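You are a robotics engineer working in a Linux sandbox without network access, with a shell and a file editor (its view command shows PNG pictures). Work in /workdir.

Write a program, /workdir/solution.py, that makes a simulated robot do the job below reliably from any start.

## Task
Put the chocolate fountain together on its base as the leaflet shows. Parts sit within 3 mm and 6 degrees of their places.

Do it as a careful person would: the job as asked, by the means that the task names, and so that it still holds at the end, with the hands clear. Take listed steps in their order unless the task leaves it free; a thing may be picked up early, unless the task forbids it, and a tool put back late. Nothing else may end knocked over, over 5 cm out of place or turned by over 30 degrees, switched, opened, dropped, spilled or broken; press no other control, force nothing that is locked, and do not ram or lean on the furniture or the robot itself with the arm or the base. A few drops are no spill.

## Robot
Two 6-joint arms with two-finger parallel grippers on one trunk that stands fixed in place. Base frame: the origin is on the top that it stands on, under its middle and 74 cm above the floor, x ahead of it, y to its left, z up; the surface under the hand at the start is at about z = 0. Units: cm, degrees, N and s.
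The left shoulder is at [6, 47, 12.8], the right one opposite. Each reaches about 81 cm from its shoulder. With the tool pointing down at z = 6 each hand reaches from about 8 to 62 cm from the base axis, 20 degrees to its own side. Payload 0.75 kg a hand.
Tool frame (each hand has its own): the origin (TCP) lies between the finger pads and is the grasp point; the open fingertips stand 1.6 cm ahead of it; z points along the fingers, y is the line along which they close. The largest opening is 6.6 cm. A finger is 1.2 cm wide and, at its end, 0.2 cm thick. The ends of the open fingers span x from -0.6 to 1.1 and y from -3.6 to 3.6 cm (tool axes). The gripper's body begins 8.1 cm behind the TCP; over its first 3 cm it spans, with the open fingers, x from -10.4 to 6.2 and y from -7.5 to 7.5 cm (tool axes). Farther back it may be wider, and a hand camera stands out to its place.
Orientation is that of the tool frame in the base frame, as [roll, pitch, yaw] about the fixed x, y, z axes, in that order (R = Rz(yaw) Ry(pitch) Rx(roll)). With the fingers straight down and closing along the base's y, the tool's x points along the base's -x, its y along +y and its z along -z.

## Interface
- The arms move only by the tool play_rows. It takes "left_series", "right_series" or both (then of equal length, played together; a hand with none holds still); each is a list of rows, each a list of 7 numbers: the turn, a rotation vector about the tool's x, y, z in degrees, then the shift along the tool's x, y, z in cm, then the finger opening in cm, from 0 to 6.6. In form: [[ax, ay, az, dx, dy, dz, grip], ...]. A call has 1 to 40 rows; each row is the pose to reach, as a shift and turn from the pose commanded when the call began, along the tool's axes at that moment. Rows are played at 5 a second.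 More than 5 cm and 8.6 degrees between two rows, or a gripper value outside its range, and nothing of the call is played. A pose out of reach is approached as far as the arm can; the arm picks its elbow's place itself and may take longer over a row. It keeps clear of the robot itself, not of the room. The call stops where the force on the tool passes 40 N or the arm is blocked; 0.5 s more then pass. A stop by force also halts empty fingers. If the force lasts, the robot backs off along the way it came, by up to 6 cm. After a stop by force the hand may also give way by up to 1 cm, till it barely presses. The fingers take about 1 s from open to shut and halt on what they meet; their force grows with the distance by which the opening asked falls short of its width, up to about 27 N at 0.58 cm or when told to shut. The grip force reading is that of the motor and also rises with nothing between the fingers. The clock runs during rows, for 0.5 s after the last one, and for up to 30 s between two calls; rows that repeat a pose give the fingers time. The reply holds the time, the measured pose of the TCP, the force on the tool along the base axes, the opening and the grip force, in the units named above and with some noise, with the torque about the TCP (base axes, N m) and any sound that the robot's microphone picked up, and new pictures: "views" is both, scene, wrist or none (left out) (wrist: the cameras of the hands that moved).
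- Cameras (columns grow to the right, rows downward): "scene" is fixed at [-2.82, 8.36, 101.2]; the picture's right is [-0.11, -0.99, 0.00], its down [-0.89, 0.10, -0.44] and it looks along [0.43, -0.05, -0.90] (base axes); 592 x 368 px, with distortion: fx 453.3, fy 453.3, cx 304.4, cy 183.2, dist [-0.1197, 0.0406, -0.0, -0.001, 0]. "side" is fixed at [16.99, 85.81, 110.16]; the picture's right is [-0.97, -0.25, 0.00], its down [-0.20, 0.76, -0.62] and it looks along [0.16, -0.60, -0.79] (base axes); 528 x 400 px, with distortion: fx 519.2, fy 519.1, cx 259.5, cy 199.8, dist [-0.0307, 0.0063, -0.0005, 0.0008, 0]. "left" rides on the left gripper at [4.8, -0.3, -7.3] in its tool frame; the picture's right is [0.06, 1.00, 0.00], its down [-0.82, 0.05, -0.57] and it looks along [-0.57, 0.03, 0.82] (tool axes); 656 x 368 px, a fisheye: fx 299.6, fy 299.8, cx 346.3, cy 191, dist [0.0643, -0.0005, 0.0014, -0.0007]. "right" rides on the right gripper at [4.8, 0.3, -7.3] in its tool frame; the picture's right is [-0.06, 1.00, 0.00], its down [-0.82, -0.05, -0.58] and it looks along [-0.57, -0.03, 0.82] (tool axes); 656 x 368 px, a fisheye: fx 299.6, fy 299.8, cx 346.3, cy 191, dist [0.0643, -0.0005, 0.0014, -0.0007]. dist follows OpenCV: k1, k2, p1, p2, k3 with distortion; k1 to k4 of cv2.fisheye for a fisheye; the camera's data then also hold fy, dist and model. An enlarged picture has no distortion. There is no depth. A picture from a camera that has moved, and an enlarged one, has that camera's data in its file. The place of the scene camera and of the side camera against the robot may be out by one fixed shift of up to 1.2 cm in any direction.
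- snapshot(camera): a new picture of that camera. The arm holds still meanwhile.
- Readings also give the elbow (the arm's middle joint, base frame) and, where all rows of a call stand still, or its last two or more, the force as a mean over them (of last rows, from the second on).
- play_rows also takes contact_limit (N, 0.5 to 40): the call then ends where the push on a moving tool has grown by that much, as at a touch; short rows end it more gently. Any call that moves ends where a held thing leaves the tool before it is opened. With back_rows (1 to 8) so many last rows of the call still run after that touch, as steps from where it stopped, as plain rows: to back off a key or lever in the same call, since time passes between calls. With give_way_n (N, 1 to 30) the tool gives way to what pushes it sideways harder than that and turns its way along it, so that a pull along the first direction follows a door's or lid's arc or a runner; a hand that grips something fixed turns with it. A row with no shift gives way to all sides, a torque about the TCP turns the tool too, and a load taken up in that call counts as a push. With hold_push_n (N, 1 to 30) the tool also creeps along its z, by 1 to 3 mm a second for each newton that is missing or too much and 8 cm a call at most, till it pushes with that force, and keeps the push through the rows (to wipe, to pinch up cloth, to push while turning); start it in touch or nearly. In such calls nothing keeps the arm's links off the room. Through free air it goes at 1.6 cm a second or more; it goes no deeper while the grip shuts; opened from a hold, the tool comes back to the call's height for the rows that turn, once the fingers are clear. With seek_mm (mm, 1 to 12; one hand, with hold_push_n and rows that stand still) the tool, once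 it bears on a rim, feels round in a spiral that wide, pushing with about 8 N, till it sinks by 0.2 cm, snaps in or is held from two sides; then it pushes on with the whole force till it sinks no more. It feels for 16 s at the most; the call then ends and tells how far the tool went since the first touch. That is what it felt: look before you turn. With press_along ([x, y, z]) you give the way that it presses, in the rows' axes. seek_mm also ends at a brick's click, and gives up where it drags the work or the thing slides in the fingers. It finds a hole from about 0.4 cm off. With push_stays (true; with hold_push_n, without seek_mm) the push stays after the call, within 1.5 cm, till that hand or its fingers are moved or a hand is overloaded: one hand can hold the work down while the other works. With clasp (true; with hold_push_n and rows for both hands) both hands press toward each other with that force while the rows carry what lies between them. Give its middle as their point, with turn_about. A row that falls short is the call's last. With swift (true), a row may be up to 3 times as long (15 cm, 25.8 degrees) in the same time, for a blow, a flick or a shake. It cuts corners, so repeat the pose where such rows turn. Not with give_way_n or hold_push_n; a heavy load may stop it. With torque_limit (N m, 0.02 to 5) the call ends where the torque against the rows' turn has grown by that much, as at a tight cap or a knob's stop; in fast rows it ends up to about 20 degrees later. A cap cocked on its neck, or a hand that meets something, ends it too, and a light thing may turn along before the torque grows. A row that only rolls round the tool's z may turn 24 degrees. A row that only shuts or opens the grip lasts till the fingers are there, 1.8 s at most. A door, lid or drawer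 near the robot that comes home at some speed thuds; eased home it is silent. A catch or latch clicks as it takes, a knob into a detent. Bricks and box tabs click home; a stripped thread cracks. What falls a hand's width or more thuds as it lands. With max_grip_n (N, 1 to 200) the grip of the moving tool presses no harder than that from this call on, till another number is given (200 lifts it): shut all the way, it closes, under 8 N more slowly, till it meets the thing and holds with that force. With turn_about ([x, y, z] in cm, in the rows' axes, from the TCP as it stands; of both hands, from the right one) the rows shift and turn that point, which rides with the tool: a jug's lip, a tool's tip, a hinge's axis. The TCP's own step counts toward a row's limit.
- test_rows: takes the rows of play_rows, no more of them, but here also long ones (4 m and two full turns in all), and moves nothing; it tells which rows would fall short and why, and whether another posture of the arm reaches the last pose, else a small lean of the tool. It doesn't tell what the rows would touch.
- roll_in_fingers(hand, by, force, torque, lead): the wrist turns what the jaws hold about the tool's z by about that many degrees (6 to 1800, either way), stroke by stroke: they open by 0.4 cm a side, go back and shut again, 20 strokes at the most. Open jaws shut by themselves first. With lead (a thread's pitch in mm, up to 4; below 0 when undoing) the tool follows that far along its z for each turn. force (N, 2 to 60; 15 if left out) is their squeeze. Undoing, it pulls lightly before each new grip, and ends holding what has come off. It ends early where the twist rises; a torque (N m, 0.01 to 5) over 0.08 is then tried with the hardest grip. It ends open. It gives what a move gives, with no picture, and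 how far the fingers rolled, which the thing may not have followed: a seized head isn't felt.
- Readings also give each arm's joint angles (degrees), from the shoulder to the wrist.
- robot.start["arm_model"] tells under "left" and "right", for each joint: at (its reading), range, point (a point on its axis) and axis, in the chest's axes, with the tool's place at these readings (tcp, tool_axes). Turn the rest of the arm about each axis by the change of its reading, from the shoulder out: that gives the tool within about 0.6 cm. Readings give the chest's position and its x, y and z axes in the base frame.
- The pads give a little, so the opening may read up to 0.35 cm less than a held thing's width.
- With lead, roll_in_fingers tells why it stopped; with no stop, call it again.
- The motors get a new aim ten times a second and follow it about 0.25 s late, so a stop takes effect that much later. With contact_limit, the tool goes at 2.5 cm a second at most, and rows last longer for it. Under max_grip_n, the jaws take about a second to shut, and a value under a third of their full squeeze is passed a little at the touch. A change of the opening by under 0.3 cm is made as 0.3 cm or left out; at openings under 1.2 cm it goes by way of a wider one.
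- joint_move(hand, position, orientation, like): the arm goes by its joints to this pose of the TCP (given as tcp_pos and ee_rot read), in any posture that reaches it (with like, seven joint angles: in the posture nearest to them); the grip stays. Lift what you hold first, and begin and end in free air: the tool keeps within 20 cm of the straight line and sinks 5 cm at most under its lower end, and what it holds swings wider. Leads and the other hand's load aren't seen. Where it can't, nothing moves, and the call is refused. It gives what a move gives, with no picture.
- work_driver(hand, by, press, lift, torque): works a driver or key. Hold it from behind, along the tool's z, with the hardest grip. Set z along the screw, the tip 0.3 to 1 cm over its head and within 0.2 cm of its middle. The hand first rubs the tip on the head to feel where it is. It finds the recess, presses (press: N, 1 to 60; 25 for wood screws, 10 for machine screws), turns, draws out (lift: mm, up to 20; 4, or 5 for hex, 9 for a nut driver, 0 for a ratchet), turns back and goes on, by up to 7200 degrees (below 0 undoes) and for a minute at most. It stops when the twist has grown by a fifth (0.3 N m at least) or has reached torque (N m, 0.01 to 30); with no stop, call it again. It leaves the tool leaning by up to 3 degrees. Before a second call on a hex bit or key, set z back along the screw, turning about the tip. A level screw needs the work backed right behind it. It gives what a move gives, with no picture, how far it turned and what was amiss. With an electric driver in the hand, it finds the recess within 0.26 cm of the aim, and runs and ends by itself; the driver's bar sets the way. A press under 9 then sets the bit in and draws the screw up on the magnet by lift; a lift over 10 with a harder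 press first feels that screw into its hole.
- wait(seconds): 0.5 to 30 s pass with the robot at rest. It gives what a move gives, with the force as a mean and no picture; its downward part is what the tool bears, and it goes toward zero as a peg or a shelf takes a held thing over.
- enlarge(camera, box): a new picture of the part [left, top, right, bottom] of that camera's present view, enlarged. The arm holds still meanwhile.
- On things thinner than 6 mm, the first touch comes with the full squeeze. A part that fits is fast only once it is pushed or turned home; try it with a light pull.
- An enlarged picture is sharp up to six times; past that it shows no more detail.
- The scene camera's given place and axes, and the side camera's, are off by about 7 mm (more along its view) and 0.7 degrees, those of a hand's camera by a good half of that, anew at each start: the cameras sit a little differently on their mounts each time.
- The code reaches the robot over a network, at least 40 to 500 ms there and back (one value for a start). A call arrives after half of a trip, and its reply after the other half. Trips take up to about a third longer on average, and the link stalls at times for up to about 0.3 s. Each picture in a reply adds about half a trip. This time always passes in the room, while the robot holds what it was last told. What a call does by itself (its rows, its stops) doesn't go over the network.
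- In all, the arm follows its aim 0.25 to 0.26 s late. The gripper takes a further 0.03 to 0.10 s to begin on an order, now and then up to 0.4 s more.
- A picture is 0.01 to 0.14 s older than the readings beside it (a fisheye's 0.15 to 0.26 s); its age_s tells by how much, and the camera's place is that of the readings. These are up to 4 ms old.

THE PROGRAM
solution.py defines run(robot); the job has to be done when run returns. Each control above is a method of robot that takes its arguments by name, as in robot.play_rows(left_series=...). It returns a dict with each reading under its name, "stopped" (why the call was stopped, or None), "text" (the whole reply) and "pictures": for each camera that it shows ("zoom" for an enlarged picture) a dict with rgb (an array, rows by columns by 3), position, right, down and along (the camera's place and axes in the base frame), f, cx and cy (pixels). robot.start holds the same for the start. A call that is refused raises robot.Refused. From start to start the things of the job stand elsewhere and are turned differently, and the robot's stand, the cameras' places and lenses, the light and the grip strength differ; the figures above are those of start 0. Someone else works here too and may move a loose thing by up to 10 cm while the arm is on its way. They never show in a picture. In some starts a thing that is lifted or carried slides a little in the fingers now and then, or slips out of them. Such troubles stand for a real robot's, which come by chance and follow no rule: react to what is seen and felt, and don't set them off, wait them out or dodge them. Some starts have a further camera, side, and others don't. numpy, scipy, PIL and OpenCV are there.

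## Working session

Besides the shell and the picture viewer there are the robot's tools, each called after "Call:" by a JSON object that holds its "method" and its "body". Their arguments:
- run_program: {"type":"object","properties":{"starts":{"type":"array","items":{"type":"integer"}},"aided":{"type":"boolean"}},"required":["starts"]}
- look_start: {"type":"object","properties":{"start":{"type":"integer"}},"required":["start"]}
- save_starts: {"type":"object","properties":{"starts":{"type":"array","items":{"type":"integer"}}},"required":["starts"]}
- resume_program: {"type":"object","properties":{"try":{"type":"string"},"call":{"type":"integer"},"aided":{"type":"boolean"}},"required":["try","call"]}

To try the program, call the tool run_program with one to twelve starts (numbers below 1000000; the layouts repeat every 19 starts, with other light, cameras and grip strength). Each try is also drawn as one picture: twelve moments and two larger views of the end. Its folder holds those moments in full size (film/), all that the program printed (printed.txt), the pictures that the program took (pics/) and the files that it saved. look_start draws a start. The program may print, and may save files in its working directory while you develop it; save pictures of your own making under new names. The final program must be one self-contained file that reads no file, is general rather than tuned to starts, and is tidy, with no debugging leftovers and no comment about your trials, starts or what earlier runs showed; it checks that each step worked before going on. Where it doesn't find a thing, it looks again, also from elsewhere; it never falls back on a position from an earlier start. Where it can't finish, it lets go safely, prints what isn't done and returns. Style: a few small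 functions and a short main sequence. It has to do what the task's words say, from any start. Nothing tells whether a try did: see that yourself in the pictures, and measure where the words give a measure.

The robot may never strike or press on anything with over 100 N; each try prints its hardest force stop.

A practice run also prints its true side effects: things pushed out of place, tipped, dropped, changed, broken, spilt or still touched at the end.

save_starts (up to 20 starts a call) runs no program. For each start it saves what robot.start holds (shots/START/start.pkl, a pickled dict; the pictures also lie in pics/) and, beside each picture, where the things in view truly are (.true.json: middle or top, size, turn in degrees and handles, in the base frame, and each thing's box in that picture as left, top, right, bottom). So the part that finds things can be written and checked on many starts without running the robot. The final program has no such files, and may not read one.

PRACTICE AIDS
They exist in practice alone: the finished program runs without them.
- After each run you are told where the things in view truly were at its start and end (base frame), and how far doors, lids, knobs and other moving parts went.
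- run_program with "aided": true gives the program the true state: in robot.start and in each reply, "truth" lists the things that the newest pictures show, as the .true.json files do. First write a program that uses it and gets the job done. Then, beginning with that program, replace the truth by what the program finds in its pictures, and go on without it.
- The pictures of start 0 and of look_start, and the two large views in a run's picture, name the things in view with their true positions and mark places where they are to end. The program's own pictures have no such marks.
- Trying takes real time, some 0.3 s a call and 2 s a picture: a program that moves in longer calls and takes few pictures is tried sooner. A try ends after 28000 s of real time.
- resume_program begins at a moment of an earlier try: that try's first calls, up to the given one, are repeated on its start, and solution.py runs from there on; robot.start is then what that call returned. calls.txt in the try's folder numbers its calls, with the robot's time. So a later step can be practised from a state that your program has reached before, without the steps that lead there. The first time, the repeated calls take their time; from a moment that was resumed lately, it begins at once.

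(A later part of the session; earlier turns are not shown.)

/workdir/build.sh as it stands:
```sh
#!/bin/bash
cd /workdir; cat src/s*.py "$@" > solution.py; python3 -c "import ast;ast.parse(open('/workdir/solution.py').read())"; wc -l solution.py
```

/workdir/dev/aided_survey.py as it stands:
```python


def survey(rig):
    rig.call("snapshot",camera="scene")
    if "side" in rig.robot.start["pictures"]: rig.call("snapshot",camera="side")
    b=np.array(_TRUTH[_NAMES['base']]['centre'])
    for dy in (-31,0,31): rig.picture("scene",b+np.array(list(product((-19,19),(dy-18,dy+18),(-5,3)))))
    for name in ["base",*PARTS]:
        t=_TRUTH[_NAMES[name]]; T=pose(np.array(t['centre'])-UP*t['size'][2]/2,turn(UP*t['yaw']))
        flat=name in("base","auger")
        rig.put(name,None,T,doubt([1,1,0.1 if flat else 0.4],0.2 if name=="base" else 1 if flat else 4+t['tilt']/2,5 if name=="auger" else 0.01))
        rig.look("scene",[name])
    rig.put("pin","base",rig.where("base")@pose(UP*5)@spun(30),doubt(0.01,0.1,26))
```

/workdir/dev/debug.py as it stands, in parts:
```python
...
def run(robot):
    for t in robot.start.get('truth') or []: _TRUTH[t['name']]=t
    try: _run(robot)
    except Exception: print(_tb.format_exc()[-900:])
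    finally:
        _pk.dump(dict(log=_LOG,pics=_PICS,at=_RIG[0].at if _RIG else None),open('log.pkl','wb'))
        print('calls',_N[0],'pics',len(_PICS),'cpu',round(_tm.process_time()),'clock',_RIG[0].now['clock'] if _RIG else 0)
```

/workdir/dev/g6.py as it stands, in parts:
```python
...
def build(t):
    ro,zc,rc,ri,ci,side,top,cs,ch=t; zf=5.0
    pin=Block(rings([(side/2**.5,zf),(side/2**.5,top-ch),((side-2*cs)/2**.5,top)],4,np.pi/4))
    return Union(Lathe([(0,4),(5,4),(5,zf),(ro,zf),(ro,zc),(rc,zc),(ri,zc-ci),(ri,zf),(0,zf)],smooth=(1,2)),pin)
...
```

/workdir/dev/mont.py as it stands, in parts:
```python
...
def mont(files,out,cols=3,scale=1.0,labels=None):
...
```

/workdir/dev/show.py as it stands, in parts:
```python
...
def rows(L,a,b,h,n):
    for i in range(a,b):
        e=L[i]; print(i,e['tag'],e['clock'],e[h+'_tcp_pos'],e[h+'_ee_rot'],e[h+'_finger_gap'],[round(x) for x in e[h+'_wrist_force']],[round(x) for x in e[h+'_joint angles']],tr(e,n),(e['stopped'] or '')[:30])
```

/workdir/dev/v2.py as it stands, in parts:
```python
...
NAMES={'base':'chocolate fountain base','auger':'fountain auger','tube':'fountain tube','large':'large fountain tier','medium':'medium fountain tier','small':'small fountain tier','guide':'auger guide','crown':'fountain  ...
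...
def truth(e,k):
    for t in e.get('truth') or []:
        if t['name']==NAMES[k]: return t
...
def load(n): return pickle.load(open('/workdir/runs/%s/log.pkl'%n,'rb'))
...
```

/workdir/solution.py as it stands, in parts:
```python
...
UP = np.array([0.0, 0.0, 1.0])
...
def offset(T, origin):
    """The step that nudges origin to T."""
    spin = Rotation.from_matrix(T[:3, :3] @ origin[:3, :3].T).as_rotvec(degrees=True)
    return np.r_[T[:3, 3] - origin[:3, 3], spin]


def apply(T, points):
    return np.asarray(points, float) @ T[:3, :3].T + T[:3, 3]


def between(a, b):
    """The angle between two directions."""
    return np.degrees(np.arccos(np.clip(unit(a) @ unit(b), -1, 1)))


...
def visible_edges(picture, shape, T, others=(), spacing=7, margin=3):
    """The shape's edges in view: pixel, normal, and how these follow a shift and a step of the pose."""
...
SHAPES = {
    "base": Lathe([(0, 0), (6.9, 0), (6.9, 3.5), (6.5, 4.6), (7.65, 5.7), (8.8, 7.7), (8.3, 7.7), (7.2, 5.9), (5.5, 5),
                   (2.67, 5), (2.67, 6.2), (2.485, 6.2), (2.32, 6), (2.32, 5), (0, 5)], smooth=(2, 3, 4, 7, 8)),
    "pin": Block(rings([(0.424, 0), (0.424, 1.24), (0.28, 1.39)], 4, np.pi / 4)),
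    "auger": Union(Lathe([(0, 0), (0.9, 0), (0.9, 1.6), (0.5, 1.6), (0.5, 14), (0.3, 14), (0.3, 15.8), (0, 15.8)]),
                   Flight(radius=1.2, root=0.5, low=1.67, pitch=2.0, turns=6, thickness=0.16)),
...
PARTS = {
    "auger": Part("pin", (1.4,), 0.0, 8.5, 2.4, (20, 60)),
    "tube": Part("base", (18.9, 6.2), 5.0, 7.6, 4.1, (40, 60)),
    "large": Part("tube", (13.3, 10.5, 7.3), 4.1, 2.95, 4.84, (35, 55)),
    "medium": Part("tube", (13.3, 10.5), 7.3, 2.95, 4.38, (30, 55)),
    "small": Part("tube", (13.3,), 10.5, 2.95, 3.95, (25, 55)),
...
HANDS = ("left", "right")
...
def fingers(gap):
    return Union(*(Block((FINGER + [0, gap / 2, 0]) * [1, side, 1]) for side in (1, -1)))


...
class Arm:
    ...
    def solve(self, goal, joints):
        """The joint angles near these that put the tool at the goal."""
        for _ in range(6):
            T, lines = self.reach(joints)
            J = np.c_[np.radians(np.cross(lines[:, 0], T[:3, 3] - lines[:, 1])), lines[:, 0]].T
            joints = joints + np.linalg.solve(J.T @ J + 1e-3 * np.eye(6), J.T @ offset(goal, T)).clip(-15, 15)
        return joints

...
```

```bash
cd /workdir
cat > dev/lg.py <<'E'
from v2 import *
class Log:
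    def __init__(s,run):
        d=pickle.load(open(glob.glob('/workdir/runs/%s*/log.pkl'%run)[0] if not run.startswith('/') else run,'rb')); s.L=d['log']; s.P=d['pics']; s.at=d['at']
    def pic(s,i):
        p=dict(s.P[i]); p['rgb']=cv2.imdecode(p.pop('jpg'),1)[...,::-1].copy(); return p
    def shape(s,e,n): return fingers(e['gaps'][n]) if n in HANDS else SHAPES[n]
    def others(s,e): return [(s.shape(e,n),T) for n,T in e['solids'].items() if n!=e['name']]
    def tru(s,n,name):
        for e in s.L:
            if e['kind']=='call' and e['n']==n and name in NAMES: return truth(e,name)
    def sees(s,a=0,b=9999,name=None): return [e for e in s.L if e['kind']=='see' and a<=e['n']<=b and name in(None,e['name'])]
    def over(s,n,size=400,pred=False,crop=None):
        es=s.sees(n,n); p=s.pic(es[0]['pic']); im=p['rgb'][...,::-1].copy()
        for e,c in zip(es,((0,0,255),(0,255,0),(255,0,255),(0,255,255))):
            for q in visible_edges(p,s.shape(e,e['name']),e['T'] if pred else e['fit'][0],s.others(e),9)[0]: cv2.circle(im,(int(q[0]*8),int(q[1]*8)),11,c,-1,cv2.LINE_AA,3)
        k=size/max(im.shape); return cv2.resize(im,None,fx=k,fy=k,interpolation=cv2.INTER_AREA)
    def line(s,e):
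        f=lambda v,k=2:'['+' '.join('%.*f'%(k,x) for x in v)+']'
        if e['kind']=='see':
            T,inf,sc,cnt=e['fit']; o=offset(T,e['T']); t=s.tru(e['n'],e['name']); err=''
            if t: S=e['state'][e['name']]; err='err'+f(apply(S,UP*t['size'][2]/2)-t['centre'])+' tilt %.1f/%d'%(between(S[:3,2],UP),t['tilt'])
            return '%3d  see %-5s %-6s %s %.2f n%-4d m%-3.0f d%s%s %s'%(e['n'],e['camera'],e['name'],'ok ' if e['ok'] else 'NO ',sc,cnt,o@np.linalg.solve(e['spread'],o),f(o[:3]),f(o[3:],1),err)
        if e['call']!='play_rows': return None
        h=[k for k in e['args'] if k.endswith('series')][0][:-7]; rows=e['args'][h+'_series']; S=e['state']; x=''
        for n,p in e['parent'].items():
            if p==h and PARTS[n].onto in S: R=np.linalg.inv(S[PARTS[n].onto])@S[n]; x='%s%s t%.1f'%(n[:3],f(R[:3,3]),between(R[:3,2],UP))
        cmd=S[h][:3,:3]@np.array(rows[-1][3:6])
        return '%3d %s %-22s r%-2d c%s p%s F%s g%.2f %s %s'%(e['n'],h[0].upper(),e['stack'][-22:],len(rows),f(cmd),f(S[h][:3,3]),f(e[h+'_wrist_force'],0),e[h+'_finger_gap'],x,(e['stopped'] or '')[:60])
    def show(s,a,b,kind=None):
        for e in s.L:
            if a<=e['n']<=b and kind in(None,e['kind']):
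                l=s.line(e)
                if l: print(l)
if __name__=='__main__':
    g=Log(sys.argv[1])
    if sys.argv[2]=='pic': mont([g.over(abs(int(n)),int(sys.argv[4]),int(n)<0) for n in sys.argv[5:]],'/workdir/view/%s.png'%sys.argv[3],max(1300//int(sys.argv[4]),1),1,labels=sys.argv[5:])
    else: g.show(int(sys.argv[2]),int(sys.argv[3]),(sys.argv[4:] or [None])[0])
E
cd dev; python3 lg.py 007_start17 0 110
```

```text
  0  see left  left   ok  0.56 n286  m4   d[0.49 -0.02 0.25][-0.4 -0.3 -0.6] 
  0  see right right  ok  0.57 n299  m1   d[-0.24 0.19 -0.01][0.1 0.1 -0.0] 
  1 L park/travel/move       r13 c[-26.57 36.78 -0.20] p[25.67 56.97 27.29] F[-2 -1 -2] g6.60  
  2 L park/travel/move       r2  c[0.33 0.03 0.53] p[26.00 57.07 27.76] F[-1 -0 -1] g6.60  
  3 R park/travel/move       r12 c[-21.18 -32.19 -0.82] p[25.69 -56.78 27.53] F[-1 0 -1] g6.60  
  4 R park/travel/move       r2  c[0.30 -0.21 0.29] p[26.01 -57.12 27.75] F[-2 -0 -3] g6.60  
 10  see scene base   ok  0.84 n366  m5   d[0.63 -0.30 2.13][-0.1 0.1 0.0] err[0.44 -0.10 0.02] tilt 0.0/0
 11  see scene auger  ok  0.54 n257  m2   d[0.54 -0.33 0.89][-0.3 -0.1 -0.8] err[0.25 -0.15 0.02] tilt 0.3/0
 12  see scene tube   ok  0.67 n410  m0   d[0.24 -0.07 -0.25][-0.4 0.0 0.0] err[0.19 0.02 -0.08] tilt 0.5/0
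 13  see scene large  ok  0.80 n257  m2   d[0.10 -0.09 -1.05][-0.8 0.2 -0.0] err[0.16 -0.10 -0.31] tilt 0.7/0
 14  see scene medium ok  0.84 n233  m0   d[0.10 -0.02 -0.43][-0.1 0.2 0.0] err[0.11 0.02 -0.13] tilt 0.3/0
 15  see scene small  ok  0.87 n216  m0   d[0.17 -0.02 -0.39][-0.3 0.1 0.0] err[0.15 0.03 -0.12] tilt 0.3/0
 16  see scene guide  ok  0.66 n108  m1   d[0.17 -0.10 0.46][0.6 0.7 -0.0] err[0.12 -0.08 0.15] tilt 1.0/0
 17  see scene crown  ok  0.81 n247  m0   d[0.13 0.02 -0.00][-0.5 0.2 0.0] err[0.12 0.04 -0.00] tilt 0.6/0
 18 L rate/watch/travel/move r14 c[-32.58 -30.51 -18.60] p[22.74 10.04 19.63] F[-0 3 -0] g6.60  
 19 L rate/watch/travel/move r2  c[-0.48 -0.53 0.60] p[22.42 9.32 20.00] F[0 0 -0] g6.60  
 20  see left  base   ok  0.70 n547  m3   d[0.89 1.06 0.40][3.3 -2.1 -2.6] err[0.07 -0.03 0.04] tilt 0.1/0
 21 L rate/watch/travel/move r13 c[12.10 -2.31 -0.07] p[31.12 17.11 20.30] F[-2 2 -1] g6.60  
 22  see left  base   ok  0.75 n773  m1   d[-0.02 0.17 -0.15][0.2 0.5 0.7] err[0.04 -0.02 0.05] tilt 0.1/0
 23 L rate/watch/travel/move r6  c[0.46 -4.94 1.88] p[29.19 12.78 22.81] F[-2 3 -1] g6.60  
 24  see left  base   ok  0.79 n713  m0   d[-0.05 0.06 0.07][0.1 0.1 0.0] err[0.04 -0.02 0.05] tilt 0.1/0
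 25  see left  base   ok  0.73 n562  m2   d[0.01 0.01 0.06][0.0 0.0 0.0] err[0.05 -0.02 0.05] tilt 0.1/0
 25  see left  pin    ok  0.76 n82   m2   d[0.02 -0.02 -0.01][0.6 1.5 -29.5] 
 26 L brate/park/travel/move r18 c[-42.85 0.13 11.17] p[25.96 56.66 27.35] F[-1 -0 -3] g6.60  
 27 L brate/park/travel/move r2  c[0.02 0.35 0.47] p[26.06 57.06 27.83] F[-1 -1 -2] g6.60  
 28 R rate/watch/travel/move r26 c[-44.32 -13.20 -9.50] p[36.52 -11.80 22.18] F[-3 -2 -1] g6.60  
 29 R rate/watch/travel/move r2  c[-0.16 0.45 0.70] p[36.41 -11.30 22.84] F[-2 -2 -2] g6.60  
 30  see right base   ok  0.73 n511  m2   d[0.82 -0.25 -0.48][-1.0 -3.3 2.3] err[0.08 -0.00 0.06] tilt 0.1/0
 31 R rate/watch/travel/move r15 c[4.96 16.27 -2.06] p[22.69 -1.62 20.34] F[-0 -4 -1] g6.60  
 32  see right base   ok  0.70 n719  m5   d[-0.71 0.07 -0.15][0.2 0.1 -0.1] err[-0.14 -0.22 0.07] tilt 0.1/0
 33 R rate/watch/travel/move r9  c[7.61 2.01 0.50] p[29.86 -3.96 22.86] F[-3 -4 -2] g6.60  
 34  see right base   ok  0.76 n685  m0   d[-0.05 -0.05 0.03][-0.2 0.0 -0.1] err[-0.12 -0.21 0.08] tilt 0.1/0
 35  see right base   ok  0.70 n570  m10  d[0.06 -0.03 0.04][0.0 0.1 0.0] err[-0.12 -0.21 0.08] tilt 0.1/0
 35  see right pin    ok  0.62 n93   m2   d[0.03 -0.02 0.03][0.0 0.1 -0.3] 
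 36 R brate/park/travel/move r19 c[-52.07 2.49 15.87] p[25.96 -56.84 27.41] F[-2 2 -2] g6.60  
 37 R brate/park/travel/move r2  c[0.05 -0.16 0.43] p[26.03 -57.12 27.74] F[-2 -0 -2] g6.60  
 38 L pick/travel/move       r15 c[18.17 -36.96 -3.59] p[38.19 17.70 24.56] F[-2 4 -2] g4.61  
 39 L pick/travel/move       r3  c[0.18 -0.68 -4.72] p[38.48 17.27 20.14] F[2 -1 2] g4.61  
 40  see left  auger  ok  0.67 n518  m5   d[0.14 -0.09 0.10][1.0 -0.2 -0.0] err[0.04 -0.40 0.06] tilt 0.2/0
 41  see left  auger  ok  0.64 n565  m1   d[-0.02 -0.01 0.04][0.3 -0.0 0.2] err[0.05 -0.42 0.06] tilt 0.3/0
 42 L pick/move              r6  c[1.61 0.58 -5.95] p[40.05 18.03 14.26] F[-0 1 1] g4.61  
 43  see left  auger  ok  0.65 n516  m2   d[0.07 -0.02 -0.09][0.1 0.0 -0.2] err[0.08 -0.42 0.04] tilt 0.2/0
 44 L pick/move              r5  c[0.91 0.58 -3.02] p[41.08 18.73 11.36] F[0 0 2] g4.61  
 45 L pick/settle/move       r3  c[0.23 0.18 -0.97] p[41.29 18.92 10.39] F[-0 -1 0] g4.61  
 46 L pick/set_grip          r2  c[0.00 0.00 0.00] p[41.34 18.95 10.37] F[0 -1 5] g2.28  
 47 L pick/move              r5  c[0.04 0.15 3.00] p[41.17 19.20 11.94] F[0 0 -3] g2.28 aug[10.06 13.06 -3.46] t1.9 
 48  see left  auger  ok  0.59 n584  m2   d[0.18 -0.03 -0.06][-0.5 -0.7 -0.9] err[0.16 -0.42 -0.03] tilt 1.1/1
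 49 R lace/watch/travel/move r29 c[-42.17 -17.18 -3.04] p[40.31 -14.88 24.86] F[-4 -2 -2] g6.60  
 50 R lace/watch/travel/move r2  c[-0.08 0.16 0.54] p[40.14 -14.56 25.37] F[-3 -2 -2] g6.60  
 51  see right base   ok  0.71 n777  m1   d[0.20 -0.13 -0.05][-0.1 -0.2 -0.2] err[-0.03 -0.26 0.07] tilt 0.1/0
 51  see right pin    ok  0.80 n42   m0   d[0.00 -0.00 0.01][-0.0 0.0 0.1] 
 52 L place/travel/move      r5  c[-0.07 0.53 7.74] p[41.20 19.15 19.69] F[0 -0 -2] g2.28 aug[10.26 12.87 4.24] t0.9 
 53 L place/travel/move      r17 c[-16.24 2.65 0.77] p[34.31 4.65 21.00] F[-2 3 -1] g2.28 aug[0.27 0.36 5.51] t0.8 
 54 L place/travel/move      r2  c[-0.07 -0.53 -0.99] p[34.35 4.07 20.03] F[-1 4 -1] g2.28 aug[0.07 -0.15 4.54] t0.2 
 55 L ce/line_up/settle/move r2  c[-0.09 0.10 -0.04] p[34.35 4.06 20.04] F[-1 2 -2] g2.28 aug[0.07 -0.16 4.55] t0.2 
 56 L ce/line_up/settle/move r2  c[-0.09 0.11 -0.05] p[34.26 4.15 19.98] F[0 2 0] g2.28 aug[-0.02 -0.01 4.49] t0.1 
 57  see right auger  ok  0.60 n402  m1   d[-0.11 0.16 0.02][0.4 -0.0 1.9] err[0.00 -0.21 0.06] tilt 0.5/0
 57  see right pin    ok  0.76 n63   m1   d[-0.00 -0.02 0.04][-0.1 0.0 0.2] 
 57  see right base   ok  0.73 n609  m0   d[0.00 -0.02 0.02][-0.1 0.0 -0.1] err[-0.01 -0.27 0.07] tilt 0.2/0
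 58  see left  auger  ok  0.66 n601  m2   d[0.04 -0.01 0.05][-0.5 -0.2 -1.0] err[-0.03 -0.14 0.03] tilt 0.3/0
 58  see left  pin    ok  0.82 n64   m3   d[-0.06 0.18 -0.07][0.3 0.1 -0.2] 
 58  see left  base   ok  0.84 n385  m1   d[-0.03 0.03 0.05][0.1 0.2 0.1] err[0.00 -0.25 0.07] tilt 0.2/0
 59 L place/lower/move       r3  c[0.07 -0.03 -0.82] p[34.16 3.93 19.40] F[0 -2 1] g2.28 aug[-0.23 -0.15 4.00] t0.0 
 60 L place/lower/move       r3  c[0.16 0.14 -0.82] p[34.26 4.08 18.66] F[0 -1 0] g2.28 aug[-0.09 0.00 3.26] t0.1 
 61 L place/lower/move       r3  c[0.07 -0.02 -0.80] p[34.33 4.13 17.67] F[1 -2 1] g2.28 aug[0.01 -0.02 2.27] t0.2 
 62 L ce/line_up/settle/move r2  c[0.02 -0.02 -0.17] p[34.32 4.14 17.62] F[-1 1 -1] g2.28 aug[-0.02 0.01 2.22] t0.1 
 63 L ce/line_up/settle/move r2  c[0.03 -0.03 -0.12] p[34.34 4.14 17.51] F[-2 2 0] g2.28 aug[0.00 0.03 2.11] t0.1 
 64  see right auger  ok  0.62 n411  m1   d[-0.06 0.12 -0.03][0.3 0.3 0.7] err[0.13 -0.29 0.13] tilt 0.4/0
 64  see right pin    ok  0.68 n60   m0   d[0.01 -0.01 0.02][-0.0 0.0 -0.2] 
 64  see right base   ok  0.66 n613  m0   d[0.01 -0.03 0.03][0.0 0.0 0.0] err[0.01 -0.25 0.07] tilt 0.2/0
 65  see left  auger  ok  0.66 n604  m3   d[0.01 -0.03 -0.04][-0.5 -0.3 -1.3] err[0.08 -0.23 0.10] tilt 0.1/0
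 65  see left  pin    ok  0.59 n18   m1   d[-0.02 0.06 -0.02][0.1 0.0 -0.1] 
 65  see left  base   ok  0.80 n472  m2   d[-0.03 0.03 0.03][0.2 0.2 0.1] err[0.02 -0.25 0.07] tilt 0.2/0
 66 L place/lower/move       r3  c[0.03 -0.07 -0.30] p[34.38 4.12 17.43] F[0 0 1] g2.28 aug[-0.00 -0.01 2.03] t0.1 
 67 L place/lower/move       r3  c[-0.00 -0.02 -0.30] p[34.43 4.09 17.07] F[1 -1 2] g2.28 aug[0.04 -0.05 1.66] t0.1 
 68 L place/lower/move       r3  c[-0.06 0.00 -0.30] p[34.43 4.09 16.87] F[-1 -1 0] g2.28 aug[0.05 -0.06 1.46] t0.2 
 69 L place/lower/move       r3  c[-0.06 0.00 -0.30] p[34.37 4.16 16.56] F[-0 -0 0] g2.28 aug[-0.05 0.04 1.16] t0.3 
 70 L place/lower/move       r3  c[0.00 -0.07 -0.29] p[34.43 4.16 16.11] F[0 -2 1] g2.28 aug[0.03 0.02 0.71] t0.2 
 71 L place/lower/move       r3  c[-0.05 -0.07 -0.29] p[34.41 4.13 15.94] F[-0 -2 2] g2.28 aug[0.03 -0.01 0.53] t0.1 
 72 L place/lower/move       r3  c[-0.04 -0.03 -0.30] p[34.41 4.15 15.63] F[1 -1 1] g2.28 aug[0.05 0.08 0.23] t0.3 
 73 L place/lower/move       r3  c[-0.04 -0.06 -0.30] p[34.40 4.04 15.37] F[-1 -0 7] g2.28 aug[0.06 -0.08 -0.03] t0.3 
 74 L place/lower/move       r3  c[-0.05 0.05 -0.31] p[34.44 4.04 15.38] F[-0 0 10] g2.28 aug[0.06 -0.13 -0.03] t0.3 
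 75 L place/lower/move       r3  c[-0.07 0.06 -0.30] p[34.42 4.07 15.37] F[1 0 11] g2.28 aug[0.08 -0.17 -0.03] t0.8 
 76 L place/lower/move       r3  c[-0.05 0.03 -0.30] p[34.40 4.10 15.37] F[-1 1 8] g2.28 aug[0.05 -0.13 -0.03] t0.7 
 77 L place/lower/move       r3  c[-0.03 0.00 -0.30] p[34.41 4.09 15.37] F[-1 2 13] g2.28 aug[0.05 -0.13 -0.03] t0.6 
 78 L place/move             r2  c[0.04 0.06 1.06] p[34.32 4.22 15.38] F[-1 0 3] g2.28 aug[-0.08 0.21 -0.02] t0.7 
 79 L place/set_grip         r2  c[0.00 0.00 0.00] p[34.11 4.39 14.83] F[-2 3 -1] g4.58 aug[-0.31 0.62 -0.56] t1.9 
 80 L place/move             r8  c[-1.68 2.18 8.58] p[32.45 6.37 22.12] F[0 0 -2] g4.58  
 81  see right auger  ok  0.58 n552  m7   d[0.41 -0.36 0.49][-1.3 -1.1 -0.6] err[-0.04 0.05 -0.08] tilt 0.2/0
 81  see right pin    NO  0.00 n0    m0   d[0.00 0.00 0.00][0.0 0.0 0.0] 
 82  see left  auger  ok  0.66 n542  m2   d[0.11 -0.30 0.15][-0.3 -0.2 -0.7] err[-0.01 -0.05 -0.02] tilt 0.2/0
 82  see left  pin    NO  0.00 n0    m0   d[0.00 0.00 0.00][0.0 0.0 0.0] 
 83 L pick/park/travel/move  r16 c[-48.71 7.36 13.56] p[25.85 56.87 27.40] F[-2 -1 -2] g4.58  
 84 L pick/park/travel/move  r2  c[0.09 0.13 0.43] p[25.93 57.18 27.80] F[-2 -0 -2] g4.58  
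 85 R pick/travel/move       r7  c[-5.73 -0.87 -6.34] p[36.37 -19.17 19.70] F[3 2 1] g6.29  
 86 R pick/travel/move       r3  c[-0.24 0.05 -3.82] p[36.44 -19.39 16.67] F[-0 1 1] g6.29  
 87  see right tube   ok  0.65 n555  m1   d[-0.11 0.16 -0.02][-0.1 0.1 0.1] err[-0.04 -0.22 -0.05] tilt 0.3/0
 88 R pick/travel/move       r2  c[-0.22 0.26 -0.77] p[36.39 -19.30 15.81] F[-0 -1 2] g6.29  
 89  see right tube   ok  0.68 n569  m1   d[0.02 0.02 -0.06][-0.1 -0.0 -0.0] err[-0.04 -0.22 -0.09] tilt 0.3/0
 90 R pick/move              r6  c[-0.01 4.79 -3.74] p[36.26 -14.90 11.56] F[-3 -1 0] g6.29  
 91  see right tube   ok  0.69 n426  m1   d[0.00 0.07 0.03][0.2 -0.2 0.2] err[-0.05 -0.22 -0.10] tilt 0.3/0
 92 R pick/move              r5  c[0.43 2.65 -1.41] p[36.78 -12.26 9.93] F[-2 -2 1] g6.29  
 93 R pick/settle/move       r2  c[-0.06 0.68 -0.58] p[36.78 -11.54 9.43] F[-2 -2 0] g6.29  
 94 R pick/settle/move       r2  c[-0.06 -0.06 -0.11] p[36.87 -11.46 9.50] F[-0 -0 0] g6.29  
 95 R pick/settle/move       r2  c[-0.15 -0.13 -0.18] p[36.87 -11.45 9.50] F[0 -0 1] g6.29  
 96 R pick/settle/move       r2  c[-0.15 -0.14 -0.18] p[36.74 -11.50 9.33] F[0 1 1] g6.29  
 97 R pick/settle/move       r2  c[-0.01 -0.10 -0.01] p[36.69 -11.58 9.28] F[0 1 1] g6.29  
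 98 R pick/set_grip          r2  c[0.00 0.00 0.00] p[36.61 -11.66 9.20] F[-0 0 2] g4.06  
 99 R pick/move              r5  c[0.30 -0.01 3.01] p[36.52 -12.02 10.62] F[-0 1 -4] g4.06 tub[-1.79 -16.26 1.20] t2.2 
100  see right tube   ok  0.68 n399  m0   d[-0.06 0.03 -0.01][0.7 -0.2 0.0] err[-0.05 -0.15 -0.10] tilt 1.7/2
101 L lace/watch/travel/move r25 c[-39.26 6.61 -3.77] p[34.59 18.29 25.86] F[-2 2 -1] g4.58  
102 L lace/watch/travel/move r2  c[0.01 -0.30 0.73] p[34.54 17.84 26.34] F[-1 0 -3] g4.58  
103  see left  base   ok  0.75 n681  m2   d[0.04 0.15 0.11][-0.1 0.2 0.2] err[0.02 -0.20 0.06] tilt 0.1/0
104 R place/travel/move      r14 c[1.44 -0.89 24.23] p[36.18 -12.26 35.40] F[-1 -2 -4] g4.06 tub[-2.12 -16.32 25.97] t0.5 
105 R place/travel/move      r10 c[-2.69 16.47 -3.11] p[34.45 3.91 31.95] F[-4 -4 -4] g4.06 tub[0.20 -0.24 22.52] t0.4 
106 R ce/line_up/settle/move r2  c[-0.24 0.14 -0.22] p[34.36 4.12 32.01] F[0 0 -0] g4.06 tub[0.20 0.02 22.59] t0.4 
107 R ce/line_up/settle/move r2  c[-0.15 -0.07 -0.29] p[34.24 4.20 31.28] F[1 2 -0] g4.06 tub[-0.02 0.13 21.85] t0.5 
108 R ce/line_up/settle/move r2  c[0.01 -0.15 0.45] p[34.13 4.19 31.24] F[-1 -1 -3] g4.06 tub[-0.12 0.13 21.82] t0.4 
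109  see left  tube   ok  0.68 n221  m5   d[0.06 -0.59 -0.05][0.3 0.1 0.1] err[0.19 -0.54 -0.17] tilt 0.6/1
109  see left  base   NO  0.00 n0    m0   d[0.00 0.00 0.00][0.0 0.0 0.0] err[0.03 -0.21 0.06] tilt 0.1/0
110  see right tube   ok  0.77 n347  m8   d[-0.05 0.34 -0.01][-0.5 -0.2 -0.1] err[0.18 -0.29 -0.11] tilt 0.7/1
110  see right base   NO  0.00 n0    m0   d[0.00 0.00 0.00][0.0 0.0 0.0] err[0.07 -0.22 0.08] tilt 0.1/0
```

View /workdir/runs/007_start17/film.png

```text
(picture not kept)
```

```bash
cd /workdir/dev; python3 lg.py 007_start17 111 260 | grep -v "n0  " | cut -c1-150 | grep -v "park\|watch" | awk '{ if ($2=="see") print $1,$2,$3,$4,$5,$6,$7,$8,$9,$10,$11; else { s=$0; sub(/c\[.*F\[/,"F[",s); print s } }' | sed 's/  */ /g; s/ce\/line_up\/settle\/move/settle/; s/place\/lower\/move/lower/' | tail -n +1 | paste -sd'|' | fold -w 4000
```

```text
111 R settle r2 F[-2 -2 -3] g4.06 tub[0.02 -0.13 22.40] t0.2 |112 R settle r2 F[2 3 0] g4.06 tub[0.15 0.03 22.51] t0.3 |113 R settle r2 F[0 1 -2] g4.06 tub[0.08 0.01 22.19] t0.1 |114 see left tube ok 0.65 n225 m3 d[-0.03 -0.25 -0.03][0.0|115 see right tube ok 0.76 n347 m2 d[0.02 0.11 -0.03][-0.3|116 R lower r3 F[3 3 0] g4.06 tub[0.01 0.03 21.04] t0.5 |117 R lower r3 F[5 5 2] g4.06 tub[-0.02 0.09 19.76] t0.4 |118 R settle r2 F[4 5 1] g4.06 tub[0.02 -0.00 19.69] t0.1 |119 see left tube ok 0.73 n337 m2 d[-0.05 0.12 0.09][0.5|120 see right tube ok 0.77 n345 m2 d[0.02 0.02 -0.06][-0.5|121 R settle r2 F[3 3 -1] g4.06 tub[0.00 0.07 19.72] t0.3 |122 R settle r2 F[1 3 -2] g4.06 tub[-0.12 0.04 19.65] t0.1 |123 R settle r2 F[2 2 -3] g4.06 tub[-0.13 0.05 19.67] t0.2 |124 see left tube ok 0.74 n337 m0 d[-0.01 0.07 0.03][0.1|125 see right tube ok 0.77 n345 m1 d[0.02 -0.03 0.02][-0.3|126 R lower r3 F[1 0 -2] g4.06 tub[-0.09 0.02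 19.70] t0.1 |127 R lower r3 F[1 1 1] g4.06 tub[-0.06 -0.04 19.65] t0.4 |128 R lower r3 F[1 1 -1] g4.06 tub[0.05 0.01 19.61] t0.3 |129 R lower r2 F[-0 1 -2] g4.06 tub[0.08 0.04 19.23] t0.3 |130 R lower r3 F[1 2 0] g4.06 tub[0.02 -0.02 19.09] t0.1 |131 R lower r3 F[0 0 -2] g4.06 tub[-0.02 -0.01 18.78] t0.0 |132 R lower r3 F[1 1 -0] g4.06 tub[-0.06 0.02 18.76] t0.0 |133 R lower r3 F[1 2 0] g4.06 tub[-0.08 -0.04 18.29] t0.2 |134 R lower r3 F[2 1 -1] g4.06 tub[0.16 -0.04 17.24] t0.1 |135 R lower r3 F[2 2 -0] g4.06 tub[0.06 0.03 16.35] t0.1 |136 R lower r3 F[2 3 -0] g4.06 tub[0.05 -0.17 15.34] t0.5 |137 R lower r3 F[2 3 0] g4.06 tub[0.02 0.04 14.56] t0.1 |138 R lower r2 F[2 3 -1] g4.06 tub[0.01 -0.05 13.58] t0.2 |139 R lower r3 F[2 2 -0] g4.06 tub[0.05 -0.07 13.15] t0.5 |140 R lower r3 F[1 2 0] g4.06 tub[-0.07 0.09 12.71] t0.5 |141 R lower r3 F[-1 0 -0] g4.06 tub[-0.10 0.20 12.34] t0.5 |142 R lower r3 F[-1 -0 -0] g4.06 tub[-0.16 0.11 11.53] t0.1 |143 R lower r3 F[0 -0 -0] g4.06 tub[-0.03 -0.07 10.82] t0.3 |144 R settle r5 F[-1 1 1] g4.06 tub[0.10 0.02 6.85] t0.2 |145 see left tube ok 0.78 n347 m0 d[-0.10 0.00 -0.00][0.1|145 see left base ok 0.73 n421 m3 d[0.00 0.14 0.13][-0.2|146 see right tube ok 0.75 n344 m1 d[-0.02 0.03 -0.04][-0.3|146 see right base ok 0.84 n96 m0 d[0.01 -0.04 -0.03][-0.1|147 R lower r3 F[0 1 1] g4.06 tub[-0.06 0.05 6.60] t0.1 |148 R lower r3 F[-0 0 -0] g4.06 tub[0.01 0.01 6.30] t0.1 |149 R lower r3 F[-1 -0 -0] g4.06 tub[0.12 0.03 6.00] t0.2 |150 R lower r3 F[-0 -0 0] g4.06 tub[-0.03 -0.04 5.65] t0.3 |151 R lower r3 F[-0 0 -1] g4.06 tub[0.03 -0.05 5.41] t0.1 |152 R lower r3 F[1 1 -0] g4.06 tub[0.03 -0.03 5.15] t0.0 |153 R lower r3 F[1 0 2] g4.06 tub[0.08 -0.00 4.93] t0.1 |154 R lower r3 F[-2 -4 4] g4.06 tub[0.10 0.08 4.92] t0.4 |155 R lower r3 F[-2 -2 4]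 g4.06 tub[0.11 0.07 4.91] t0.4 |156 R lower r3 F[-2 -4 9] g4.06 tub[0.11 0.05 4.90] t0.3 |157 R lower r3 F[-0 -3 8] g4.06 tub[0.12 0.06 4.90] t0.4 |158 R place/move r2 F[-0 2 3] g4.06 tub[-0.03 -0.16 4.90] t0.7 |159 R place/set_grip r2 F[-1 -2 0] g6.36 tub[-0.17 -0.20 4.76] t0.8 |160 R place/move r8 F[2 3 -1] g6.36 |161 see left tube ok 0.68 n520 m1 d[0.11 0.10 0.19][0.4|161 see left base ok 0.77 n441 m3 d[0.00 0.13 0.13][-0.1|162 see right tube ok 0.59 n458 m2 d[0.01 0.14 -0.02][0.5|162 see right base ok 0.83 n203 m3 d[-0.00 -0.18 -0.02][-0.2|165 L pick/travel/move r11 F[2 0 0] g6.60 |166 see left large ok 0.70 n466 m2 d[0.24 -0.08 0.28][0.1|167 see left large ok 0.69 n485 m1 d[0.02 0.01 -0.00][0.0|168 L pick/move r5 F[0 1 2] g6.60 |169 see left large ok 0.63 n429 m1 d[0.03 0.10 -0.03][0.1|170 L pick/move r5 F[1 0 2] g6.60 |171 L pick/settle/move r3 F[-1 0 2] g6.60 |172 L pick/settle/move r2 F[-0 0 -0] g6.60 |173 L pick/settle/move r2 F[-1 0 -0] g6.60 |174 L pick/settle/move r2 F[-0 0 -0] g6.60 |175 L pick/settle/move r2 F[-0 1 -0] g6.60 |176 L pick/set_grip r2 F[-1 -0 -0] g4.78 |177 L pick/move r5 F[1 0 -3] g4.78 lar[28.60 9.06 -2.24] t0.3 |178 see left large ok 0.68 n354 m1 d[-0.09 0.11 0.04][0.1|181 see right base ok 0.74 n589 m1 d[0.13 -0.19 0.08]
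[-0.1|181 see right tube ok 0.65 n295 m2 d[-0.04 0.18 -0.13][0.1|182 L place/travel/move r13 F[-1 -0 -2] g4.78 lar[28.59 9.13 20.19] t0.6 |183 L place/travel/move r17 F[-3 4 -4] g4.78 lar[0.02 -0.17 19.96] t0.7 |184 L place/travel/move r3 F[3 -4 1] g4.78 lar[-0.12 -0.37 16.84] t0.9 |185 L settle r2 F[2 -4 0] g4.78 lar[-0.08 0.00 17.67] t0.2 |186 see right large ok 0.67 n434 m1 d[-0.14 0.05 0.11][0.1|186 see right tube ok 0.59 n248 m2 d[-0.02 0.04 -0.05][0.3|187 see left large ok 0.65 n203 m1 d[0.04 -0.04 -0.10][0.1|187 see left base ok 0.65 n55 m1 d[-0.02 0.06 0.12][0.0|188 L settle r2 F[3 -3 -0] g4.78 lar[-0.01 0.08 17.80] t0.1 |189 L settle r2 F[3 -1 1] g4.78 lar[0.01 0.15 17.69] t0.1 |190 L settle r2 F[1 -1 -0] g4.78 lar[0.02 0.15 17.70] t0.1 |191 see right large ok 0.64 n440 m1 d[0.02 0.08 -0.03][-0.0|191 see right tube ok 0.60 n245 m1 d[-0.01 0.04 -0.04][0.2|192 see left large ok 0.62 n204 m1 d[0.05 -0.02 -0.04][0.0|192 see left base ok 0.71 n51 m1 d[-0.01 0.03 0.12][-0.0|193 L lower r3 F[1 -2 1] g4.78 lar[-0.05 -0.03 17.24] t0.5 |194 L lower r3 F[2 -2 0] g4.78 lar[0.05 -0.06 16.45] t0.2 |195 L lower r3 F[-0 0 -0] g4.78 lar[0.18 -0.02 15.78] t0.3 |196 L lower r3 F[1 -0 1] g4.78 lar[-0.05 -0.12 15.23] t0.5 |197 L lower r3 F[0 -1 0] g4.78 lar[0.03 -0.03 14.38] t0.2 |198 L settle r2 F[0 -1 1] g4.78 lar[0.06 -0.02 13.98] t0.2 |199 see right large ok 0.66 n435 m1 d[-0.06 0.06 0.01][0.1|199 see right tube ok 0.68 n185 m1 d[-0.03 0.10 -0.08][-0.0|199 see right base ok 0.83 n150 m1 d[0.01 -0.08 0.08][-0.1|200 see left large ok 0.70 n207 m1 d[0.02 -0.05 -0.01][-0.2|200 see left base ok 0.66 n44 m2 d[-0.05 0.09 0.12][0.0|201 L lower r3 F[-1 2 -1] g4.78 lar[0.03 0.20 13.52] t0.8 |202 L lower r3 F[1 -1 2] g4.78 lar[-0.17 -0.07 13.22] t0.2 |203 L lower r3 F[1 -2 1] g4.78 lar[-0.03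 -0.02 12.69] t0.2 |204 L lower r3 F[1 -2 1] g4.78 lar[0.05 0.03 11.93] t0.2 |205 L settle r2 F[1 -1 0] g4.78 lar[0.02 -0.09 11.36] t0.4 |206 L settle r2 F[0 -1 1] g4.78 lar[-0.02 0.01 11.33] t0.3 |207 L settle r2 F[0 -1 1] g4.78 lar[-0.01 0.01 11.17] t0.3 |208 see right large ok 0.69 n382 m1 d[-0.06 0.09 -0.04][0.1|208 see right tube ok 0.55 n279 m1 d[-0.02 0.09 -0.06][0.1|208 see right base ok 0.69 n171 m2 d[0.03 -0.12 0.10][-0.1|209 see left large ok 0.76 n165 m1 d[-0.01 -0.05 -0.03][-0.2|209 see left tube ok 0.55 n52 m1 d[-0.01 0.05 -0.06][0.0|209 see left base ok 0.75 n37 m1 d[-0.03 0.05 0.09][0.0|210 L lower r3 F[-0 0 0] g4.78 lar[-0.03 0.06 11.16] t0.2 |211 L lower r3 F[-0 -1 0] g4.78 lar[-0.01 0.02 10.86] t0.1 |212 L lower r3 F[-0 0 -0] g4.78 lar[-0.07 0.12 10.45] t0.5 |213 L lower r3 F[1 -2 -0] g4.78 lar[-0.03 0.02 9.89] t0.3 |214 L lower r3 F[1 -1 1] g4.78 lar[0.05 -0.06 9.27] t0.3 |215 L lower r3 F[0 0 2] g4.78 lar[0.00 -0.03 8.68] t0.3 |216 L settle r2 F[0 -0 1] g4.78 lar[-0.10 0.10 8.10] t0.4 |217 L settle r2 F[0 -1 0] g4.78 lar[0.05 -0.21 7.90] t0.2 |218 L settle r2 F[0 1 0] g4.78 lar[0.07 -0.13 7.86] t0.2 |219 see right large ok 0.67 n352 m1 d[-0.01 0.11 -0.06][0.0|219 see right tube ok 0.55 n262 m0 d[0.00 0.02 -0.01][0.1|219 see right base ok 0.58 n266 m2 d[0.04 -0.13 0.14][0.1|220 see left large ok 0.70 n160 m2 d[0.05 -0.04 -0.04][-0.0|220 see left tube ok 0.55 n75 m0 d[0.00 0.00 -0.02][-0.0|220 see left base ok 0.76 n46 m1 d[-0.01 0.07 0.07][-0.0|221 L lower r3 F[0 -2 -0] g4.78 lar[0.04 0.20 7.51] t0.1 |222 L lower r3 F[-0 1 1] g4.78 lar[0.04 0.15 7.29] t0.3 |223 L lower r3 F[0 0 -0] g4.78 lar[-0.13 -0.06 7.08] t0.2 |224 L lower r3 F[2 -0 1] g4.78 lar[-0.02 -0.06 6.75] t0.1 |225 L lower r3 F[1 -0 1] g4.78 lar[0.02 -0.08 6.16] t0.2 |226 L lower r3 F[1 0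 1] g4.78 lar[0.05 0.11 5.46] t0.3 |227 L lower r3 F[1 -0 1] g4.78 lar[-0.05 0.00 4.99] t0.2 |228 L lower r3 F[1 -0 1] g4.78 lar[0.04 -0.10 4.66] t0.2 |229 L lower r3 F[-0 0 0] g4.78 lar[0.06 0.02 4.29] t0.1 |230 L lower r3 F[-0 1 2] g4.78 lar[-0.01 0.04 4.06] t0.2 |231 L lower r3 F[-1 1 9] g4.78 lar[-0.24 -0.17 4.06] t0.8 |232 L lower r3 F[-2 2 7] g4.75 lar[-0.10 -0.12 4.02] t0.6 |233 L lower 
r3 F[0 -1 7] g4.75 lar[-0.05 -0.10 4.01] t0.4 |234 L lower r3 F[1 -1 12] g4.75 lar[-0.04 -0.10 4.00] t0.3 |235 L place/move r2 F[1 -2 5] g4.75 lar[0.14 0.04 4.01] t0.5 |236 L place/set_grip r2 F[-3 1 5] g6.55 lar[0.11 0.45 3.95] t1.1 |237 L place/move r8 F[2 -3 0] g6.55 |238 see right large ok 0.78 n332 m3 d[0.34 0.10 0.11][-1.1|238 see right tube ok 0.65 n144 m3 d[-0.03 0.13 -0.08][-0.2|239 see left large ok 0.75 n348 m1 d[0.04 -0.13 -0.03][-0.1|239 see left tube ok 0.75 n189 m2 d[-0.02 0.06 -0.08][-0.1|242 R pick/travel/move r11 F[3 0 -0] g6.36 |243 see right medium ok 0.69 n439 m2 d[-0.18 0.03 0.17][-0.2|244 see right medium ok 0.66 n467 m0 d[-0.00 -0.03 0.03][-0.0|245 R pick/move r5 F[1 0 2] g6.36 |246 see right medium ok 0.64 n436 m1 d[-0.07 -0.04 -0.02][-0.1|247 R pick/move r5 F[0 0 2] g6.36 |248 R pick/settle/move r2 F[0 -0 2] g6.36 |249 R pick/set_grip r2 F[2 1 4] g4.27 |250 R pick/move r5 F[1 1 -3] g4.27 med[-30.61 4.65 -2.88] t1.1 |251 see right medium ok 0.62 n383 m0 d[0.01 -0.02 0.05][0.4|253 see left base ok 0.79 n451 m2 d[0.09 0.07 0.30][-0.2|253 see left tube ok 0.73 n144 m1 d[-0.04 -0.04 -0.05][-0.1|254 R place/travel/move r18 F[-2 0 -2] g4.27 med[-30.78 4.77 30.28] t0.2 |255 R place/travel/move r18 F[-2 -4 -3] g4.27 med[0.02 -0.19 17.59] t0.5 |256 R settle r2 F[1 2 2] g4.27 med[0.08 -0.15 17.59] t0.4 |257 R settle r2 F[4 5 2] g4.27 med[0.19 -0.07 16.47] t0.8 |258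 R settle r3 F[2 4 -0] g4.27 med[-0.04 0.01 17.40] t0.1 |259 see left medium ok 0.70 n461 m0 d[-0.00 -0.10 0.03][-0.2|259 see left tube ok 0.62 n156 m1 d[0.00 0.07 0.05][-0.1|259 see left base ok 0.72 n26 m1 d[0.04 0.11 0.18][-0.0|260 see right medium ok 0.62 n272 m1 d[-0.05 0.07 -0.03][0.1|260 see right base ok 0.65 n30 m1 d[0.01 -0.14 0.08][-0.1
```

```bash
cd /workdir/dev; python3 lg.py 007_start0 38 50;  python3 lg.py 007_start12 238 250; python3 lg.py 007_start0 pic c2_l 430 42 -47 47
```

```text
 38 L pick/travel/move       r3  c[-0.12 -0.41 -4.64] p[38.75 21.58 20.41] F[1 -1 2] g4.61  
 39  see left  auger  ok  0.66 n523  m1   d[0.01 -0.14 0.02][0.2 0.0 0.3] err[-0.25 -0.45 0.03] tilt 0.2/0
 40  see left  auger  ok  0.64 n563  m3   d[-0.00 0.00 0.08][0.1 0.1 -0.1] err[-0.25 -0.46 0.04] tilt 0.3/0
 41 L pick/move              r6  c[1.58 1.18 -6.25] p[40.34 22.78 14.14] F[1 0 2] g4.61  
 42  see left  auger  ok  0.65 n519  m1   d[0.09 -0.02 -0.03][0.0 -0.0 -0.0] err[-0.21 -0.45 0.02] tilt 0.3/0
 43 L pick/move              r5  c[1.01 0.58 -2.84] p[41.54 23.47 11.33] F[-0 -0 2] g4.61  
 44 L pick/settle/move       r2  c[0.08 0.16 -0.95] p[41.61 23.64 10.38] F[0 0 1] g4.61  
 45 L pick/set_grip          r2  c[0.00 0.00 0.00] p[41.64 23.73 10.28] F[-1 -0 3] g2.29  
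 46 L pick/move              r5  c[0.11 -0.04 3.00] p[41.30 23.81 11.87] F[0 -1 -2] g2.34 aug[-15.12 4.61 -3.50] t1.5 
 47  see left  auger  NO  0.40 n521  m53  d[0.54 -0.26 -0.90][-1.4 -4.8 0.3] err[-0.18 -0.56 1.22] tilt 1.7/3
238 L pick/move              r5  c[1.93 -1.52 -2.01] p[28.20 -18.80 5.35] F[-1 6 -0] g6.55  
239 L pick/settle/move       r2  c[0.57 -0.41 -0.62] p[28.71 -19.13 4.71] F[-2 5 1] g6.55  
240 L pick/set_grip          r2  c[0.00 0.00 0.00] p[28.82 -19.16 4.68] F[-1 4 2] g4.32  
241 L pick/move              r5  c[-0.24 -0.19 2.98] p[28.81 -19.18 5.89] F[1 2 -1] g4.32 med[-29.94 16.44 -3.86] t1.7 
242  see left  medium ok  0.67 n346  m1   d[0.09 0.06 0.03][0.1 -0.0 -0.0] err[-0.72 0.28 0.02] tilt 1.9/2
243 R lace/watch/travel/move r2  c[0.03 0.04 2.08] p[25.95 -57.15 29.75] F[-1 1 -3] g6.60  
244 R lace/watch/travel/move r27 c[-51.01 -20.57 -12.88] p[36.30 -1.44 29.29] F[-3 -2 -1] g6.60  
245 R lace/watch/travel/move r2  c[0.06 0.24 -0.93] p[36.47 -0.90 28.28] F[2 2 2] g6.60  
246  see right base   ok  0.77 n394  m1   d[0.15 -0.14 0.01][0.0 -0.1 -0.2] err[-0.52 0.13 0.04] tilt 0.2/0
246  see right tube   ok  0.64 n177  m2   d[-0.01 0.20 -0.14][-0.1 -0.0 0.1] err[-0.41 0.10 0.06] tilt 0.3/0
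```

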